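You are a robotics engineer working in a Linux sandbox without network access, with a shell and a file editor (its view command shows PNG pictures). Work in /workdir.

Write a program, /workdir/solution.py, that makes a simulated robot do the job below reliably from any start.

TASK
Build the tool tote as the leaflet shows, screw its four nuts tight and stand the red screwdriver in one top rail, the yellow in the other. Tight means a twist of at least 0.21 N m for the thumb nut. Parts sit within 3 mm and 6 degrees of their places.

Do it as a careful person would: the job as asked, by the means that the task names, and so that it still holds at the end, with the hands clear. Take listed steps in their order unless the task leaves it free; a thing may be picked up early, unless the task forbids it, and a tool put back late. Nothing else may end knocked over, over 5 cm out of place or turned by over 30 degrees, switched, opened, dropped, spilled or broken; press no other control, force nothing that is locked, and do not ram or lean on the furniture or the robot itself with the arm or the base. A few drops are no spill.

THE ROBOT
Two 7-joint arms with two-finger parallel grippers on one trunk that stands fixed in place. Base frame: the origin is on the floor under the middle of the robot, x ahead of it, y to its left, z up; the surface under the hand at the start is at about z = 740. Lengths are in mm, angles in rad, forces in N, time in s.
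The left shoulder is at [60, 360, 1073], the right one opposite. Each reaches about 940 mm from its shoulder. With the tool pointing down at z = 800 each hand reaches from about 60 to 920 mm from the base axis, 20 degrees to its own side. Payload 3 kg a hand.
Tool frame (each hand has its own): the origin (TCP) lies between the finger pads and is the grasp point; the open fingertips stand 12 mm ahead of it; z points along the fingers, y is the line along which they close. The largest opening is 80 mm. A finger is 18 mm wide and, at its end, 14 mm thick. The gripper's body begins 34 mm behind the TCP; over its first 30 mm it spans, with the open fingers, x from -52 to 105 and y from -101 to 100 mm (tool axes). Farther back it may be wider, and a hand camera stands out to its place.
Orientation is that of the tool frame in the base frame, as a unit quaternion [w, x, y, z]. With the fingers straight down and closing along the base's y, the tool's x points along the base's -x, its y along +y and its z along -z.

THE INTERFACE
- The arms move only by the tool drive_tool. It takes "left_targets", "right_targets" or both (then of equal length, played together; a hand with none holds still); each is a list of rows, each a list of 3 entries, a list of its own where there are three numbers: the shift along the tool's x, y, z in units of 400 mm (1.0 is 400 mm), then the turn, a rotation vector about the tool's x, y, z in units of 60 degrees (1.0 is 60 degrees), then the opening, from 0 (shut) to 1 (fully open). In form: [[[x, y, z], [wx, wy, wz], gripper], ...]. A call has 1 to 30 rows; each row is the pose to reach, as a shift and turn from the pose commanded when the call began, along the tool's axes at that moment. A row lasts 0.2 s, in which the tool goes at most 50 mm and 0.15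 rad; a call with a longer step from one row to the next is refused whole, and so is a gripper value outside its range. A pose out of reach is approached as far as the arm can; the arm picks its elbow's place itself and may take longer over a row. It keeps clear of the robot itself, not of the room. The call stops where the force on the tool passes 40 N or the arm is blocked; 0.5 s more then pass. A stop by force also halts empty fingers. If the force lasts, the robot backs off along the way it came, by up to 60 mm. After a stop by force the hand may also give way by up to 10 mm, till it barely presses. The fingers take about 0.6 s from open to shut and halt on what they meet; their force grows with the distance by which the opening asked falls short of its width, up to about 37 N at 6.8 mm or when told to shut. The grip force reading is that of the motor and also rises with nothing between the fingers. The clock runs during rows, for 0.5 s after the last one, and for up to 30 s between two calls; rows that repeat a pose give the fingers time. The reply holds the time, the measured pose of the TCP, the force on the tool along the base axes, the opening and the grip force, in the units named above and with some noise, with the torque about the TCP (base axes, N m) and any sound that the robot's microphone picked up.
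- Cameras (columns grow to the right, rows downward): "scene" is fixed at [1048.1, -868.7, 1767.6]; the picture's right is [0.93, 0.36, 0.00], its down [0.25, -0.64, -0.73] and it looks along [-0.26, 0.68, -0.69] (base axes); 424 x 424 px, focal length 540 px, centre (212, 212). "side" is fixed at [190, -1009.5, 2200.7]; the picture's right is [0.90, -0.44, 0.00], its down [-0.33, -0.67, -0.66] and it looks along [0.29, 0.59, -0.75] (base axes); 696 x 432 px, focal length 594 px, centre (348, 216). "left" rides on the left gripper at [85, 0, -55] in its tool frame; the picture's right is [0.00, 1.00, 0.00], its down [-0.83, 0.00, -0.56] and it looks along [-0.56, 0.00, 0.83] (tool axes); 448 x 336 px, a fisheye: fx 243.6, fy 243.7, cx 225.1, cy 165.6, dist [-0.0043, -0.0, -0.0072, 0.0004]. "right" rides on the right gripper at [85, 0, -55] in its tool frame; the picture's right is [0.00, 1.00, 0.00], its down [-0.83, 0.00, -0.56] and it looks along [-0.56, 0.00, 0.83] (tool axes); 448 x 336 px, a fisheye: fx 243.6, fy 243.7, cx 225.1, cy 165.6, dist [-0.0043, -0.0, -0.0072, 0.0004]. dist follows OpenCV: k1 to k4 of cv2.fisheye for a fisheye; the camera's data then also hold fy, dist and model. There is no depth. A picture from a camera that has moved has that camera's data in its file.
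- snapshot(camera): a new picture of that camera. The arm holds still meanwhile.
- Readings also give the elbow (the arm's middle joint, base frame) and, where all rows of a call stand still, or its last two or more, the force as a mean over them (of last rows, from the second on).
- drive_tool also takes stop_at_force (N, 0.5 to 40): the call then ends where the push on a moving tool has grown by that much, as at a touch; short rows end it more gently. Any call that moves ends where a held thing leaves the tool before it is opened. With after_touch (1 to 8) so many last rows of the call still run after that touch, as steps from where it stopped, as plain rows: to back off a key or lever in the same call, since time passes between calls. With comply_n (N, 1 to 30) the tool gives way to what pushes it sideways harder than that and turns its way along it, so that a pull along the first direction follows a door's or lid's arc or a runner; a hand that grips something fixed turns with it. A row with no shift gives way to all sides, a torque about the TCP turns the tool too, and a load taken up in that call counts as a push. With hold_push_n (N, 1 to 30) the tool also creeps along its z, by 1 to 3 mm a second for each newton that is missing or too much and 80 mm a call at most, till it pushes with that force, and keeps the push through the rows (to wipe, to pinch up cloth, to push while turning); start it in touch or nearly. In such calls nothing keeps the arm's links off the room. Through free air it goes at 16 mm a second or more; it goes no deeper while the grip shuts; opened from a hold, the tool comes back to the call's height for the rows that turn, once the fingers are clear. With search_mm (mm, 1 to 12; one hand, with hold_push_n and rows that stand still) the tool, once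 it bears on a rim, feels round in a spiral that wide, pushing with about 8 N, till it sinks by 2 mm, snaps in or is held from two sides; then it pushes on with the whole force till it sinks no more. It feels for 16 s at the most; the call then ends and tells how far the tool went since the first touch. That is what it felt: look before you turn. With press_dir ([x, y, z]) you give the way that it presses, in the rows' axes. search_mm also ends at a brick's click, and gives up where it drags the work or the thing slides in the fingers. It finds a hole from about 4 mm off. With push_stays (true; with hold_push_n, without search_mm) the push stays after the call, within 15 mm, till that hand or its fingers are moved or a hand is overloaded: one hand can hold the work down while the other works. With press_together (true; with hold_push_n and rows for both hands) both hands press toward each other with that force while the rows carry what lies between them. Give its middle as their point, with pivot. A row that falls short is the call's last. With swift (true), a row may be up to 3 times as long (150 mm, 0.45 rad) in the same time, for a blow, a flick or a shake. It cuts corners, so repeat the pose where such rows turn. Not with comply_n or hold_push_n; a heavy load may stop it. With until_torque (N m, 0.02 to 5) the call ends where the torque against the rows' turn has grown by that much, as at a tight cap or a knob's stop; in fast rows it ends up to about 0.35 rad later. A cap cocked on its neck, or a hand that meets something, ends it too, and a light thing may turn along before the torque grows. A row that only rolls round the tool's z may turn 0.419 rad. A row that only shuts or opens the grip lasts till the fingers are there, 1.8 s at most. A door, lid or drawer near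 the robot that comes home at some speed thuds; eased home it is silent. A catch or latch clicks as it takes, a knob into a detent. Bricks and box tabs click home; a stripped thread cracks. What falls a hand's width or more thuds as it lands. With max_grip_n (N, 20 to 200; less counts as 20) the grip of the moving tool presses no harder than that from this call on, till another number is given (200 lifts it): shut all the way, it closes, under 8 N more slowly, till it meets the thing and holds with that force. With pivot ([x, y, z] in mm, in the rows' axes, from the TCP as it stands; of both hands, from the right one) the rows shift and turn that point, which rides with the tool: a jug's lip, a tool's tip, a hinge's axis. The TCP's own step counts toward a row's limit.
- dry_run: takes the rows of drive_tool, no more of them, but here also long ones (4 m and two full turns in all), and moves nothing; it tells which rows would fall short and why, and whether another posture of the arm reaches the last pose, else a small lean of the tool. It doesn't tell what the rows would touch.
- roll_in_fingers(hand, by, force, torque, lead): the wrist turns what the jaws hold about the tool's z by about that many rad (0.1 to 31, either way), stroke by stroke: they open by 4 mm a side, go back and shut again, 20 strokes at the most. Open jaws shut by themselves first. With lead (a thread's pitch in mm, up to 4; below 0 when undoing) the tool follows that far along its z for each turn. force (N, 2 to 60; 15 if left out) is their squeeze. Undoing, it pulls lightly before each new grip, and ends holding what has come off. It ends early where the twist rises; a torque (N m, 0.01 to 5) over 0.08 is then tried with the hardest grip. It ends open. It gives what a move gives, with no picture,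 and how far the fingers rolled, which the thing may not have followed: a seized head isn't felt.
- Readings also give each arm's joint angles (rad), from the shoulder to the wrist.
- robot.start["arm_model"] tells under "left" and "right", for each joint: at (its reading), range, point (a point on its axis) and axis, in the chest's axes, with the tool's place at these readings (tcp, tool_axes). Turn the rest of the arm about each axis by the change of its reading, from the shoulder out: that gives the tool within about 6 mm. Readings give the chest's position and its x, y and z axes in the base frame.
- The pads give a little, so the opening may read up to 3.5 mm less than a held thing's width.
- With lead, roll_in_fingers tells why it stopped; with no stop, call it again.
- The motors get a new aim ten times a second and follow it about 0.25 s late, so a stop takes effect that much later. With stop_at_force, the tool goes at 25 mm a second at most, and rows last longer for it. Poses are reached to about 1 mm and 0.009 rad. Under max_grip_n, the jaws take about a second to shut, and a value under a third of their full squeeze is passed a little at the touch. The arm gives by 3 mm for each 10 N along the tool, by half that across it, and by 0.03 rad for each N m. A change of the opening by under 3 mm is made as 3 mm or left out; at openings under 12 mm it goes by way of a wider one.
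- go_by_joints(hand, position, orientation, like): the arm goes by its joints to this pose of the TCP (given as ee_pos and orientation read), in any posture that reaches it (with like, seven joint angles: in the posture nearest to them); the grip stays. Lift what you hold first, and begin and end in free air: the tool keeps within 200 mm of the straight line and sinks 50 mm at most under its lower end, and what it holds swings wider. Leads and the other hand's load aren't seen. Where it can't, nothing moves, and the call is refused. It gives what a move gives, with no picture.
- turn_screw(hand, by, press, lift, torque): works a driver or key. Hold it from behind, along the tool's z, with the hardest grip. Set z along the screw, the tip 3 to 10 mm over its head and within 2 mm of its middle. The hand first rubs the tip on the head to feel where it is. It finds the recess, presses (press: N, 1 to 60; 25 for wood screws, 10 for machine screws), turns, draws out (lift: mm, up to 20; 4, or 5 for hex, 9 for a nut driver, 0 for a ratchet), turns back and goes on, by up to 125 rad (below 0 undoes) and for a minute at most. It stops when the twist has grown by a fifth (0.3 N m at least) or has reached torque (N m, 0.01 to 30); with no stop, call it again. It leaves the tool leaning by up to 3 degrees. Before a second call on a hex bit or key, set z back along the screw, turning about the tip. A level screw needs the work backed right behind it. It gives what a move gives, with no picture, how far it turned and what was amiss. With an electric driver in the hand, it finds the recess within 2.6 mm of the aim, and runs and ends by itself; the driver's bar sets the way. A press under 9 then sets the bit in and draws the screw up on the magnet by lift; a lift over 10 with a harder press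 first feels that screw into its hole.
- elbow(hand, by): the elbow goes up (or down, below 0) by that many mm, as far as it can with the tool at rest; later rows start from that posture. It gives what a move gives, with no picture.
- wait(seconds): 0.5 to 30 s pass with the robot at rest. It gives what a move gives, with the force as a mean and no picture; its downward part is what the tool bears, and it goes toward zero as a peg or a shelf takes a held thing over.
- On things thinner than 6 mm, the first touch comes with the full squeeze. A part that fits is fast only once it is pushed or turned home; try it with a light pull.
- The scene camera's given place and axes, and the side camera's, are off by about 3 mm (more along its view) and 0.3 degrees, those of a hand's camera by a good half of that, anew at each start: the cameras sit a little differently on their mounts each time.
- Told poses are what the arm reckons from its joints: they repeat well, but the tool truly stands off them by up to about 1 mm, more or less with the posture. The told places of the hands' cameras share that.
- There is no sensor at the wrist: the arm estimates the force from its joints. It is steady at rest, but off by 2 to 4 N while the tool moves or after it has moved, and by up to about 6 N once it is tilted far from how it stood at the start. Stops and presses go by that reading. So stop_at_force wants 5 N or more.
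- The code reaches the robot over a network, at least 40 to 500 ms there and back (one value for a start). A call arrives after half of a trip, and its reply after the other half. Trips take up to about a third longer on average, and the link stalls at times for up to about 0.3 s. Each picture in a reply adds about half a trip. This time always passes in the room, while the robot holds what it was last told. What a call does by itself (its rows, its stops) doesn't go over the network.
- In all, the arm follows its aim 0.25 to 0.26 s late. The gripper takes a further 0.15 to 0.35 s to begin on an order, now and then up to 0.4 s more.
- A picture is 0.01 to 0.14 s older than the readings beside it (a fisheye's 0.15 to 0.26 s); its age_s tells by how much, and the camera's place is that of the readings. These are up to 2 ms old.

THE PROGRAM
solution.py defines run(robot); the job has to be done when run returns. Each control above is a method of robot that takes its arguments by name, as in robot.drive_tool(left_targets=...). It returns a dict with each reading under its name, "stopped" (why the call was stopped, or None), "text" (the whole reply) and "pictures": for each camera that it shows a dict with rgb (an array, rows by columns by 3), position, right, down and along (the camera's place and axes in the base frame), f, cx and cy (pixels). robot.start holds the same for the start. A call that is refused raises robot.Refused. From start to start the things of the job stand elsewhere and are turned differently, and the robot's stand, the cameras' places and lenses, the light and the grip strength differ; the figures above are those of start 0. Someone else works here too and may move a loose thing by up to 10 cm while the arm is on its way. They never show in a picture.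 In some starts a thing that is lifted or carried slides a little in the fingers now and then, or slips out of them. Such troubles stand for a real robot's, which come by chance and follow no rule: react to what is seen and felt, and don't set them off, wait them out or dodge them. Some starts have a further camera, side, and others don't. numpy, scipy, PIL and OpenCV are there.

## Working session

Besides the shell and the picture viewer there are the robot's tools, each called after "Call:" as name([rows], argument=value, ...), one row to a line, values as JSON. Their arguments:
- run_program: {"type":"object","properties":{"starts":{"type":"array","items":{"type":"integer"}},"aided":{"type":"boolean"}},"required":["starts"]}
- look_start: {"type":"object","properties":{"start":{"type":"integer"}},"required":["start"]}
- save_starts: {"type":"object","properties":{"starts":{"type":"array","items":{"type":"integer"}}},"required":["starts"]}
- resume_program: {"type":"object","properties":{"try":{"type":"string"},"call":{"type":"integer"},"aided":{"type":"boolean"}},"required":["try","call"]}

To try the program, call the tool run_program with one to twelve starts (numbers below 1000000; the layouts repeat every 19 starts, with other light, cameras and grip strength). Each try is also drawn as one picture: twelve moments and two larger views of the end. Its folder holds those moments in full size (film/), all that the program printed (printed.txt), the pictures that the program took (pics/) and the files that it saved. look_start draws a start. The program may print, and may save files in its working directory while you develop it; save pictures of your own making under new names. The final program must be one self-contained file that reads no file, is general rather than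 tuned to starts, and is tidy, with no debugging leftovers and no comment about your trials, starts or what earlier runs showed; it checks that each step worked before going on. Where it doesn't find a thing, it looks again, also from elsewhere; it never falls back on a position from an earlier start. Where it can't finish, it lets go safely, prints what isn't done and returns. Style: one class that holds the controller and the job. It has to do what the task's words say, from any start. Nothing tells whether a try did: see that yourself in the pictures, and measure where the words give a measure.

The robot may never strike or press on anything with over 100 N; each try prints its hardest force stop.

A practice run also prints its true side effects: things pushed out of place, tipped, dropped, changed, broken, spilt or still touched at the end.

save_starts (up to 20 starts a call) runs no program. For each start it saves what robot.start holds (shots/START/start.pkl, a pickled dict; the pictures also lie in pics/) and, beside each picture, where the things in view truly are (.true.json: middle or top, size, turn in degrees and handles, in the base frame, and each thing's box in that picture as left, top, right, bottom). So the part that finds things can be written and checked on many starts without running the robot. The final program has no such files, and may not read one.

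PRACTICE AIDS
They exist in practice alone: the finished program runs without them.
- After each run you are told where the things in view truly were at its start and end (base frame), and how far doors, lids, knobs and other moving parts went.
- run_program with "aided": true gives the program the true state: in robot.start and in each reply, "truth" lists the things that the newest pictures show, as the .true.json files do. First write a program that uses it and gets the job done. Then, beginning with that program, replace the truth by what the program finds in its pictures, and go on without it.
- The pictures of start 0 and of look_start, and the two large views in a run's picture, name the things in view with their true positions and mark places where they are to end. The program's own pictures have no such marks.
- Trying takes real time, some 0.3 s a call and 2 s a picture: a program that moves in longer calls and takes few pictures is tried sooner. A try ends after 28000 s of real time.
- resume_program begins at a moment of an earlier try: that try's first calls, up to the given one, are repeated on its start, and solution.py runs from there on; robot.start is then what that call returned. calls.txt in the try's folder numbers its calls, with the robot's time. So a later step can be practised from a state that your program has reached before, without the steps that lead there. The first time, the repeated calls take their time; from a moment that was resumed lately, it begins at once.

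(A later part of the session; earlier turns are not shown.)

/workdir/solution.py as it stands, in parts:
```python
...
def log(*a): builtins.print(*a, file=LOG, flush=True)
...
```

```bash
cd /workdir; cat > cl.sh <<'E'
#!/bin/bash
# cl.sh RUN START : compacted log to stdout
sed -e 's/  #/#/' -e 's/ drive / /' -e 's/stopped in row \([0-9]*\) (\w* hand): the force on the tool changed by as much.*/STOP r\1/' -e 's/, /,/g' -e 's/\] \([01]\.[0-9]*\) \[.*/] \1/' -e 's/  */ /g' $(printf 'runs/%03d_start%d/log.txt' $1 $2)
E
chmod +x cl.sh; ./cl.sh 16 3 | head -52 | cut -c1-230; ./cl.sh 16 3 | grep -A0 -B1 '^stroke' | grep -v '^--' | sed -e 's/.* T=/T=/' | paste - - | tail -n +6 | cut -c1-200
```

```text
== ck0 call 460 t=723.6 built 13 cpu 2
swing 135.2386207365593 15.238620736559326
#461 t=735.1 r [17] p=[569.2,-284.1,864.8] F=[1.1,-0.5,0.4] T=[-0.02,0.12,0.12] w=49.1 g=0.2 
#462 pic 0 right
sight nut [ 1.19 4.61 0.07 0. -0. 0. ] 0.66
#463 t=736.9 r [5] p=[569.7,-279.4,799.4] F=[0.9,-0.9,0.9] T=[0.02,0.22,0.24] w=49.1 g=0.0 
#464 pic 1 right
sight nut [-0.34 1.4 0.08 -0. 0. -0. ] 0.45
#465 t=738.1 r [1] p=[570.0,-278.0,783.1] F=[0.9,-0.6,0.7] T=[0.02,0.31,0.16] w=49.1 g=0.0 
#466 t=741.1 r [12,8] p=[569.6,-278.0,755.0] F=[0.8,-0.5,0.6] T=[0.14,0.15,0.11] w=49.1 g=0.0 
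#467 t=742.5 r [2] p=[569.6,-277.7,755.1] F=[0.8,-0.6,0.5] T=[0.13,0.14,0.08] w=26.5 g=44.1 
#468 t=743.7 r [3] p=[569.1,-277.9,776.7] F=[1.1,-1.4,-0.3] T=[0.15,0.14,0.08] w=26.5 g=43.6 
#469 t=746.9 r [13] p=[652.7,-129.5,893.3] F=[2.0,-1.5,-1.2] T=[0.05,0.2,0.13] w=26.5 g=44.5 
#470 pic 2 right
tote right [0.12 1.24 0.17 0.25 0.1 0.29] 0.76
held nut [-3.29 0.16 -0.03 -0.01 -1.5 0. ] 0.65
held nut [-4.47 -0.2 1.57 -0.01 -5.6 -0. ] 0.55
miss 3.79 25.1
#471 t=748.2 r [1] p=[655.3,-131.8,893.0] F=[2.3,-0.9,-0.9] T=[-0.03,0.26,0.07] w=26.5 g=44.2 
#472 t=749.4 r [3] p=[655.2,-131.8,867.8] F=[1.6,-0.4,0.3] T=[0.0,0.22,0.19] w=26.5 g=43.6 
#473 pic 3 right
tote right [-0.08 -0.05 -0.25 0.22 0.3 -0.16] 0.79
held nut [ 0.26 0. -0.12 0.02 -0.06 0. ] 0.57
held nut [ 0.7 0.11 0.6 0. -3.61 -0.01] 0.53
miss 0.83 -0.8
#474 t=750.9 r [2] p=[655.0,-130.7,867.5] F=[1.8,-0.6,0.1] T=[0.02,0.21,0.2] w=26.5 g=44.3 
#475 t=752.4 r [7,5] p=[654.7,-130.5,862.2] F=[2.1,-0.7,0.8] T=[0.07,0.25,0.2] w=26.5 g=44.4 STOP r4
height nut 6.608908498668143
#476 t=757.0 r [20,5] p=[655.4,-131.0,862.4] F=[-0.9,-1.0,7.1] T=[0.05,0.4,0.13] w=26.5 g=44.0 
height nut 6.808908498668075
#477 t=762.6 r [18] p=[652.8,-129.4,859.2] F=[0.8,-1.7,-0.7] T=[0.12,0.1,0.18] w=5.1 g=43.8 
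#478 pic 4 right
tote right [-0.25 0.29 -0.3 0.02 0.11 0.06] 0.74
#479 t=764.2 r [16,0.3] p=[652.7,-128.7,860.2] F=[1.0,0.2,1.8] T=[0.05,0.11,0.14] w=0.0 g=33.8 stopped in row 3 (right hand): the force on the tool passed its limit at 40 N (the readings are from after the stop); the commanded pos
stroke 0 0.67 6.5 True
#480 t=767.1 r [4] p=[652.9,-129.5,861.7] F=[2.0,-0.5,0.2] T=[0.05,0.26,0.09] w=0.0 g=33.7 stops so far: 1,the hardest at 40 N
#481 t=771.5 r [15,0.3] p=[653.0,-129.3,860.9] F=[0.9,0.1,-0.5] T=[0.0,0.19,0.17] w=0.0 g=34.0 stops so far: 1,the hardest at 40 N
stroke 1 1.0 6.1 False
#482 t=776.7 r [17] p=[653.5,-129.5,860.9] F=[2.0,-1.4,0.1] T=[0.25,0.27,0.16] w=0.0 g=34.1 stops so far: 1,the hardest at 40 N
#483 t=780.5 r [16,0.3] p=[653.3,-129.2,860.5] F=[1.9,-0.2,-0.3] T=[0.04,0.23,0.34] w=0.0 g=34.5 stops so far: 1,the hardest at 40 N
stroke 2 1.33 5.8 False
#484 t=785.9 r [18] p=[653.8,-129.7,861.1] F=[1.2,-0.4,1.0] T=[0.16,0.06,0.11] w=0.0 g=34.4 stops so far: 1,the hardest at 40 N
#485 t=790.1 r [16,0.3] p=[653.0,-128.7,860.8] F=[1.1,-0.8,1.1] T=[0.1,0.25,0.14] w=0.0 g=34.0 stops so far: 1,the hardest at 40 N
stroke 3 1.67 5.5 False
#486 t=795.5 r [18] p=[653.5,-129.3,860.6] F=[0.5,0.0,0.6] T=[0.07,0.1,0.3] w=0.0 g=34.1 stops so far: 1,the hardest at 40 N
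#487 t=799.1 r [15,0.3] p=[653.3,-129.2,861.0] F=[2.0,-0.8,0.1] T=[0.07,0.34,0.22] w=0.0 g=34.1 stops so far: 1,the hardest at 40 N
stroke 4 2.0 5.1 False
#488 t=804.3 r [17] p=[653.1,-129.3,860.9] F=[2.2,0.1,0.4] T=[-0.02,0.4,0.27] w=0.0 g=34.1 stops so far: 1,the hardest at 40 N
#489 t=807.9 r [15,0.3] p=[652.9,-129.2,860.2] F=[0.3,0.7,1.1] T=[0.07,0.22,0.18] w=0.0 g=34.6 stops so far: 1,the hardest at 40 N
stroke 5 2.33 4.8 False
#490 t=813.4 r [17] p=[653.6,-129.1,860.6] F=[1.7,-0.3,0.9] T=[-0.11,0.33,0.08] w=0.0 g=34.5 stops so far: 1,the hardest at 40 N
#491 pic 5 right
T=[0.07,0.22,0.18] w=0.0 g=34.6 stops so far: 1,the hardest at 40 N	stroke 5 2.33 4.8 False
T=[0.07,0.32,0.19] w=0.0 g=34.3 stops so far: 1,the hardest at 40 N	stroke 6 2.67 4.5 False
T=[0.04,0.34,0.11] w=0.0 g=34.7 stops so far: 1,the hardest at 40 N	stroke 7 3.0 4.1 False
T=[-0.05,0.2,0.23] w=0.0 g=33.9 stopped in row 4 (right hand): the held thing left the tool; the commanded pose is now the measured one stops so far: 1,the hardest at 40 N stopped in row 4 (right hand
T=[0.04,0.24,0.18] w=0.0 g=34.3 stopped in row 8 (right hand): the held thing left the tool; the commanded pose is now the measured one stops so far: 1,the hardest at 40 N stopped in row 8 (right hand
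T=[0.11,0.28,0.12] w=5.1 g=44.1 stops so far: 1,the hardest at 40 N	stroke 10 4.0 3.1 False
T=[-0.11,0.14,0.16] w=5.1 g=44.0 stops so far: 1,the hardest at 40 N	stroke 11 4.33 2.8 False
T=[0.04,0.06,0.15] w=5.1 g=44.0 stops so far: 1,the hardest at 40 N	stroke 12 4.67 2.5 False
T=[0.08,0.24,0.11] w=5.1 g=44.3 stops so far: 1,the hardest at 40 N	stroke 13 5.0 2.1 False
T=[0.09,0.27,0.22] w=5.1 g=43.4 stops so far: 1,the hardest at 40 N	stroke 14 5.33 1.8 False
T=[0.11,0.19,0.27] w=5.1 g=43.9 stops so far: 1,the hardest at 40 N	stroke 15 5.67 1.5 False
T=[0.27,0.16,0.19] w=5.1 g=44.5 stops so far: 1,the hardest at 40 N	stroke 16 6.0 1.1 False
T=[-0.26,0.27,0.07] w=5.1 g=44.3 stops so far: 1,the hardest at 40 N	stroke 17 6.33 0.8 False
T=[0.11,0.22,0.23] w=5.1 g=44.3 stops so far: 1,the hardest at 40 N	stroke 18 6.67 0.5 False
T=[-0.07,0.32,0.22] w=5.1 g=44.0 stops so far: 1,the hardest at 40 N	stroke 19 7.0 0.1 False
T=[0.04,0.25,0.21] w=5.1 g=43.9 stops so far: 1,the hardest at 40 N	stroke 20 7.33 0.0 False
T=[0.14,0.22,0.14] w=5.1 g=44.6 stops so far: 1,the hardest at 40 N	stroke 21 7.67 0.0 False
T=[0.11,0.31,0.05] w=5.1 g=44.6 stops so far: 1,the hardest at 40 N	stroke 22 8.0 0.0 False
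T=[0.17,0.21,0.22] w=5.1 g=44.1 stops so far: 1,the hardest at 40 N	stroke 23 8.33 0.0 False
T=[0.12,0.26,0.21] w=5.1 g=44.1 stops so far: 1,the hardest at 40 N	stroke 24 8.67 0.0 False
T=[0.07,0.04,0.27] w=4.9 g=44.2 stopped in row 10 (right hand): the torque grew by the amount asked; the commanded pose is now the measured one stops so far: 1,the hardest at 40 N stopped in row 10 (r
```

```bash
cd /workdir; ls; wc -l src/*
```

```text
__pycache__
ba.py
base.txt
cam.py
cl.sh
dry.py
dry.sh
ed.py
lg.sh
mk.sh
off.py
pics
rect.py
rs.py
runs
sh.py
shots
solution.py
src
start0
t.py
tl.py
tl.sh
v
w.py
x
  186 src/10_geometry.py
  169 src/20_parts.py
  161 src/30_vision.py
  105 src/35_find.py
   82 src/40_paths.py
  169 src/50_arms.py
  191 src/55_look.py
  191 src/60_plan.py
  246 src/65_handle.py
   46 src/70_nuts.py
   39 src/80_job.py
   25 src/dev.txt
 1610 total
```

```bash
cd /workdir; cat src/10_geometry.py src/20_parts.py
```

```text
"""Build the tool tote of the leaflet with two arms and their hand cameras.

Lengths are in mm and angles in degrees unless named otherwise. A pose is a 4 x 4 matrix.
Parts are found in plan views made from the hand cameras' pictures; their exact poses come from
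fitting the edges of small solid models to the pictures.
"""
import itertools
import math
from collections import namedtuple
from types import SimpleNamespace

import cv2
import numpy as np
from scipy.optimize import least_squares
from scipy.spatial import cKDTree
from scipy.spatial.transform import Rotation

# ---------------------------------------------------------------- poses

UP = np.array([0.0, 0.0, 1.0])
NOTHING = np.zeros((0, 3))


def pose(x=0.0, y=0.0, z=0.0, yaw=0.0):
    c, s = np.cos(np.radians(yaw)), np.sin(np.radians(yaw))
    return np.array([[c, -s, 0, x], [s, c, 0, y], [0, 0, 1, z], [0, 0, 0, 1.0]])


def twist(x):
    """The pose for a shift and a rotation vector, six numbers in all."""
    T = np.eye(4)
    T[:3, :3] = cv2.Rodrigues(np.radians(np.asarray(x[3:6], float)))[0]
    T[:3, 3] = x[:3]
    return T


def untwist(T):
    return np.r_[T[:3, 3], Rotation.from_matrix(T[:3, :3]).as_rotvec(degrees=True)]


def inv(T):
    out = np.eye(4)
    out[:3, :3] = T[:3, :3].T
    out[:3, 3] = -T[:3, :3].T @ T[:3, 3]
    return out


def carry(T, points):
    return np.asarray(points, float) @ T[:3, :3].T + T[:3, 3]


def raised(T, dz):
    return pose(z=dz) @ T


def yaw_of(T):
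    return np.degrees(np.arctan2(T[1, 0], T[0, 0]))


def tilt_of(T):
    return np.degrees(np.arccos(np.clip(T[2, 2], -1, 1)))


def wrap(angle, period=360.0):
    return (angle + period / 2) % period - period / 2


def apart(A, B):
    return float(np.hypot(*(A[:2, 3] - B[:2, 3])))


def apart3(A, B):
    return float(np.linalg.norm(A[:3, 3] - B[:3, 3]))


def upright(T):
    return pose(*T[:3, 3], yaw_of(T))


def unit(v):
    return v / (np.linalg.norm(v, axis=-1, keepdims=True) + 1e-12)


def tool(point, yaw=0.0, lean=0.0, roll=0.0):
    """A tool pose. At yaw 0 the camera is on the robot's side; lean points the fingers away from it."""
    return pose(*point, yaw) @ twist([0, 0, 0, roll, 0, 0]) @ twist([0, 0, 0, 0, 180 - lean, 0])


# ---------------------------------------------------------------- solid models

# edges: short straight pieces (n, 2, 3); boxes: corners (n, 2, 3); rounds: upright cones (x, y, z0, z1, r0, r1)
Shape = namedtuple("Shape", "edges boxes rounds")


def box(x0, x1, y0, y1, z0, z1):
    return [[x0, y0, z0], [x1, y1, z1]]


def line(a, b, step):
    a, b = np.array(a, float), np.array(b, float)
    cuts = np.linspace(a, b, max(1, int(round(np.linalg.norm(b - a) / step))) + 1)
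    return [[p, q] for p, q in zip(cuts, cuts[1:])]


def outline(corners, z, step):
    return [e for a, b in zip(corners, corners[1:] + corners[:1]) for e in line([*a, z], [*b, z], step)]


def circle(x, y, z, r, n):
    a = np.linspace(0, 2 * np.pi, n + 1)
    r = r * (1 + 1 / np.cos(np.pi / n)) / 2
    ring = np.c_[x + r * np.cos(a), y + r * np.sin(a), np.full(n + 1, z)]
    return [[p, q] for p, q in zip(ring, ring[1:])]


def solid(boxes=(), step=None, edges=(), rounds=()):
    """A shape made of boxes and cones; with step, the boxes' true edges are added to the given ones."""
    boxes = np.array(boxes, float).reshape(-1, 2, 3)
    edges = list(edges)
    for axis in range(3 if step else 0):
        u, v = [a for a in range(3) if a != axis]
        stops = np.unique(boxes[:, :, axis])
        probes = np.zeros((4, 3))
        probes[:, [u, v]] = 0.05 * np.array([[1, 1], [1, -1], [-1, 1], [-1, -1]])
        for a, b, (lo, hi) in itertools.product(np.unique(boxes[:, :, u]), np.unique(boxes[:, :, v]),
                                                zip(stops, stops[1:])):
            ends = np.zeros((2, 3))
            ends[:, u], ends[:, v], ends[:, axis] = a, b, (lo, hi)
            near = (ends.mean(0) + probes)[:, None]
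            if ((near > boxes[:, 0]) & (near < boxes[:, 1])).all(2).any(1).sum() % 2:
                edges += line(*ends, step)
    return Shape(np.array(edges, float).reshape(-1, 2, 3), boxes, np.array(rounds, float).reshape(-1, 6))


def merged(placed):
    """One shape from (shape, pose) pairs whose poses are turned by quarter turns only."""
    rounds = [np.r_[carry(T, [*r[:2], 0])[:2], r[2:4] + T[2, 3], r[4:]] for s, T in placed for r in s.rounds]
    return Shape(np.concatenate([carry(T, s.edges) for s, T in placed]),
                 np.concatenate([np.sort(carry(T, s.boxes), 1) for s, T in placed]),
                 np.array(rounds).reshape(-1, 6))


def distance(shape, points):
    """How far each point is from the shape; 0 inside it."""
    p = points[:, None]
    gap = np.maximum(np.maximum(shape.boxes[:, 0] - p, p - shape.boxes[:, 1]), 0)
    best = np.sqrt((gap ** 2).sum(2)).min(1, initial=1e6)
    for x, y, z0, z1, *radii in shape.rounds:
        side = np.maximum(np.hypot(points[:, 0] - x, points[:, 1] - y) - max(radii), 0)
        best = np.minimum(best, np.hypot(side, np.maximum(np.maximum(z0 - points[:, 2], points[:, 2] - z1), 0)))
    return best


def screened(shape, eye, points, grow):
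    """Which points the shape, grown by a margin, hides from the eye."""
    ray = points - eye
    ray = np.where(np.abs(ray) < 1e-6, 1e-6, ray)
    a = (shape.boxes[:, 0] - grow - eye) / ray[:, None]
    b = (shape.boxes[:, 1] + grow - eye) / ray[:, None]
    enter, leave = np.minimum(a, b).max(2), np.maximum(a, b).min(2)
    hit = ((enter < leave) & (enter < 1) & (leave > 0)).any(1)
    flat = (ray[:, :2] ** 2).sum(1)
    for x, y, z0, z1, *radii in shape.rounds:
        off = eye[:2] - (x, y)
        mid = -(ray[:, :2] @ off) / flat
        room = mid ** 2 - (off @ off - (min(radii) + grow) ** 2) / flat
        half = np.sqrt(np.maximum(room, 0))
        a, b = (z0 - grow - eye[2]) / ray[:, 2], (z1 + grow - eye[2]) / ray[:, 2]
        enter, leave = np.maximum(mid - half, np.minimum(a, b)), np.minimum(mid + half, np.maximum(a, b))
        hit |= (room > 0) & (enter < leave) & (enter < 1) & (leave > 0)
    return hit


def skin(shape, step):
    """Points all over the shape's surface."""
    points = []
    for lo, hi in shape.boxes:
        axes = [np.linspace(a, b, int(np.ceil((b - a) / step)) + 1) for a, b in zip(lo, hi)]
        grid = np.stack(np.meshgrid(*axes), -1).reshape(-1, 3)
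        points.append(grid[((grid == lo) | (grid == hi)).any(1)])
    for x, y, z0, z1, r0, r1 in shape.rounds:
        for z, r in np.linspace((z0, r0), (z1, r1), int(np.ceil((z1 - z0) / step)) + 1):
            points.append(np.array(circle(x, y, z, r, max(6, int(6.3 * r / step))))[:, 0])
    return np.concatenate(points)


# ---------------------------------------------------------------- the parts
# Each part's origin is in the middle of its underside, with x along its length.

TABLE = 740.0
SUNK, DECK, RIM, RAIL_TOP, ROD_TOP = 14.0, 18.0, 88.0, 98.0, 107.0      # heights in the built tote
RODS = [(115.0, 60.0), (-115.0, 60.0), (-115.0, -60.0), (115.0, -60.0)]
NUT_R, NUT_H, NUT_GRIP, NUT_GAPE = 13.5, 14.0, 15.0, 36.0


def floor_shape():
    cuts = [(90.9, 5.3), (33.9, 5.3), (33.9, 56.3), (26.1, 56.3), (26.1, 5.3)]
    half = cuts + [(-x, y) for x, y in cuts[::-1]]
    edges = outline(half + [(-x, -y) for x, y in half], DECK, 8)
    edges += outline([(137, 82), (-137, 82), (-137, -82), (137, -82)], DECK, 10)
    for x, y in RODS:
        edges += outline([(x + a, y + b) for a, b in 15.9 * np.array([(1, 1), (-1, 1), (-1, -1), (1, -1)])], DECK, 8)
    rods = [(x, y, DECK, ROD_TOP, 2.8, 2.8) for x, y in RODS]
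    return solid([box(-137, 137, -82, 82, 0, DECK)], None, edges, rods)


def post_shape():
    corners = [box(*sorted((4 * a, 15 * a)), *sorted((4 * b, 15 * b)), 0, 74) for a in (1, -1) for b in (1, -1)]
    return solid(corners + [box(-7, 7, -7, 7, 0, 74)], 6, circle(0, 0, 74, 3.75, 8) + circle(0, 0, 0, 3.75, 8))


def board_shape(thickness, panels):
    """A board whose few edges across its thickness count threefold, as they alone place it when seen edge-on."""
    shape = solid([box(x0, x1, -thickness / 2, thickness / 2, z0, z1) for x0, x1, z0, z1 in panels], 7)
    across = shape.edges[:, 0, 1] != shape.edges[:, 1, 1]
    return shape._replace(edges=np.repeat(shape.edges, np.where(across, 3, 1), 0))


def rail_shape():
    holes = [e for x, y, r in ((60, 11, 4), (-60, 11, 4), (0, -5, 3.75)) for e in circle(x, y, 10, r, 10)]
    return solid([box(-75, 75, -26, 26, 0, 10)], 8, holes)


def nut_shape():
    rims = circle(0, 0, NUT_H, NUT_R, 20) + circle(0, 0, 0, NUT_R, 20) + circle(0, 0, NUT_H, 3, 6)
    return solid(edges=rims, rounds=[(0, 0, 0, NUT_H, NUT_R, NUT_R)])


def driver_shape():
    profile = [(57, 10), (59.5, 12), (63, 12), (72, 9), (86, 13), (123, 13), (134, 8.5)]
    handle = [(0, 0, z0, z1, r0, r1) for (z0, r0), (z1, r1) in zip(profile, profile[1:])]
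    rims = circle(0, 0, 134, 8.5, 14) + circle(0, 0, 59.5, 12, 14)
    return solid(edges=rims, rounds=[(0, 0, 0, 57, 3, 3)] + handle)


SHAPES = {
    "floor": floor_shape(),
    "post": post_shape(),
    "long": board_shape(6, [(-107, 107, 0, 70)]),
    "short": board_shape(6, [(-52, 52, 0, 70)]),
    "divider": board_shape(6, [(-55.5, -5.5, 0, 73.5), (5.5, 55.5, 0, 73.5), (-55.5, 55.5, 0, 36.5)]),
    "handle": board_shape(9, [(-90, -34, 0, 73.5), (34, 90, 0, 73.5), (-26, 26, 0, 73.5), (-72, 72, 37, 100),
                              (-60, -43, 90, 148), (43, 60, 90, 148), (-60, 60, 129, 148)]),
    "rail": rail_shape(),
    "nut": nut_shape(),
    "red": driver_shape(),
    "yellow": driver_shape(),
    "rack": solid([box(-136, 136, -145, 145, 0, 22)]),
    "block": solid([box(-65, 65, -20, 20, 0, 44)]),
}
SKINS = {kind: skin(shape, 15 if kind == "rack" else 7) for kind, shape in SHAPES.items()}

# foot: how high it stands over the table as laid out; level: the height at which it shows in a plan view;
# turn: the angle after which it looks the same (0 if round); width: between the fingers;
# sure: the least rating at which it counts as found; entry: how far over its seat it first meets the tote;
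# seats: its places in the floor's frame.
Kind = namedtuple("Kind", "name colour foot level turn width sure entry seats")
HOLES = [pose(x, 0, RAIL_TOP - 57) for x in (99, -99)]
KINDS = {
    "floor": Kind("floor", "wood", 0, DECK, 180, 0, 0.1, 0, [pose()]),
    "post": Kind("corner post", None, 0, 74, 90, 30, 0.09, 93, [pose(x, y, SUNK) for x, y in RODS]),
    "short": Kind("short board", "green", 6, 70, 180, 6, 0.1, 70, [pose(x, 0, DECK, 90) for x in (115, -115)]),
    "long": Kind("long board", "green", 6, 70, 180, 6, 0.1, 70, [pose(0, y, DECK) for y in (60, -60)]),
    "divider": Kind("divider", "wood", 6, 73.5, 180, 6, 0.1, 74, [pose(x, 0, SUNK, 90) for x in (30, -30)]),
    "handle": Kind("handle board", "wood", 6, 148, 180, 9, 0.1, 74, [pose(0, 0, SUNK)]),
    "rail": Kind("top rail", "wood", 0, 10, 360, 52, 0.45, 19, [pose(104, 0, RIM, -90), pose(-104, 0, RIM, 90)]),
    "nut": Kind("thumb nut", "black", 0, NUT_H, 0, 2 * NUT_R, 0.35, 9, [pose(*r, RAIL_TOP) for r in RODS]),
    "red": Kind("red screwdriver", "red", 5, 105, 0, 26, 0.04, 57, HOLES[:1]),
    "yellow": Kind("yellow screwdriver", "yellow", 5, 105, 0, 26, 0.04, 57, HOLES[1:]),
}
BOARDS, DRIVERS, SMALL = ("short", "long", "divider", "handle"), ("red", "yellow"), ("post", "rail", "nut")
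FINISHED = np.concatenate([carry(seat, SKINS[k]) for k in KINDS for seat in KINDS[k].seats if k not in DRIVERS])
IN_RACK = [(kind, pose(x, y, 6)) for kind, x, y in [("short", 70, -126), ("short", -70, -126), ("divider", 72, -63),
                                                    ("divider", -72, -63), ("long", 0, 0), ("long", 0, 63),
                                                    ("handle", 0, 126)]]
FLOOR_RIM = np.array(outline([(137, 82), (-137, 82), (-137, -82), (137, -82)], 0, 15))[:, 0]


def footprint(kind):
    return SKINS[kind][SKINS[kind][:, 2] == 0]


def in_way(route, points):
    """Whether the floor, dragged through these poses, comes close to any of the points."""
    return any((np.abs(carry(inv(T), points)[:, :2]) < (137 + 22, 82 + 22)).all(1).any() for T in route)


def turns(kind):
    """The turns about its upright that leave a part as it is."""
    return [pose(yaw=a) for a in range(0, 360, KINDS[kind].turn or 15)]


# ---------------------------------------------------------------- the hand, in the tool frame

LENS = np.array([85.0, 0.0, -55.0])
CAMERA = pose(*LENS) @ twist([0, 0, 0, 0, -34.16, 0]) @ pose(yaw=90)
PALM = [box(-24, 24, -102, 102, -66, -34), box(-31, 31, -102, 102, -112, -66), box(-52, -24, -17, 17, -81, -45)]
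RIG = solid(PALM + [box(70, 112, -17, 17, -84, -44), box(24, 90, -10, 10, -105, -65), box(-95, 0, -36, 36, -158, -100)],
            rounds=[(0, 0, -260, -100, 48, 48)])
RIG_CORNERS = skin(RIG, 60)


def fingers(opening):
    return [box(-x, x, *sorted((side * (opening / 2 + inner), side * (opening / 2 + outer))), z0, z1)
            for x, inner, outer, z0, z1 in ((9, 0, 14, -6, 12), (10, 6, 21, -20, -6), (11, 8, 26, -34, -20))
            for side in (1, -1)]


def tip_depth(lean):
    """How far the fingertips reach below the TCP."""
    return 12 * np.cos(np.radians(lean)) + 9 * abs(np.sin(np.radians(lean)))


def grasps(kind):
    """Ways to hold a part, as (cost, the tool's pose in the part's frame), the cheapest first."""
    holds = {"post": [(0, 66)], "long": [(-45, 62), (-60, 62)], "short": [(0, 62), (-20, 62)],
             "divider": [(-22, 65.5), (22, 65.5)], "handle": [(-20, 140), (-45, 140), (45, 140)],
             "rail": [(-45, 15), (-60, 15), (60, 15)], "nut": [(0, NUT_GRIP)]}.get(kind, [(0, 113)])
    tilts = (0, 2, -2, 4, -4, 6, -6, 8, -8) if kind == "handle" else (0,)
    found = []
    for (rank, (x, z)), lean, tilt in itertools.product(enumerate(holds), range(-55, 56, 5), tilts):
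        grasp = tool((x, 0, max(z, tip_depth(lean) + 3)), 0, lean)
        if distance(RIG, carry(inv(grasp), SKINS[kind])).min() > 3:
            cost = rank + abs(lean) / (5 if lean > 0 else 4) + abs(tilt)
            found += [(cost, twist([0, 0, 0, tilt, 0, 0]) @ pose(yaw=yaw) @ grasp)
                      for yaw in range(0, 360, min(KINDS[kind].turn, 180) or 15)]
    return sorted(found, key=lambda g: g[0])


def squared(grasp):
    """A grasp as it is once the pads have tilted the board to lie flat between them."""
    return twist([0, 0, 0, -np.degrees(np.arcsin(grasp[2, 1])) * np.sign(grasp[1, 1]), 0, 0]) @ grasp


GRASPS = {kind: grasps(kind) for kind in KINDS if kind != "floor"}
UPRIGHT_ON_NUT = [(cost, grasp) for cost, grasp in GRASPS["nut"] if cost == 0]
AT_BOARD_END = [(lean / 10, pose(yaw=yaw) @ tool((-101, 0, 65), 0, lean)) for lean in (10, 20, 0) for yaw in (0, 180)]
ON_RAIL_TOP = [(abs(lean) / 5, pose(yaw=yaw) @ tool((0, 0, 10 + tip_depth(lean)), 0, lean))
               for lean in sorted(range(-50, 51, 5), key=abs) for yaw in (90, 270)]


def touches(kind):
    """All the ways in which a hand can move a part."""
    return sorted(GRASPS[kind] + (ON_RAIL_TOP if kind == "rail" else []), key=lambda way: way[0])


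def lift(kind):
    """How far a part is raised before it is carried off."""
    return 50.0 if kind in DRIVERS else 22.0


def gape(kind):
    """How far the fingers open to take a part."""
    return KINDS[kind].width + (52.0 if kind == "handle" else 22.0)
```

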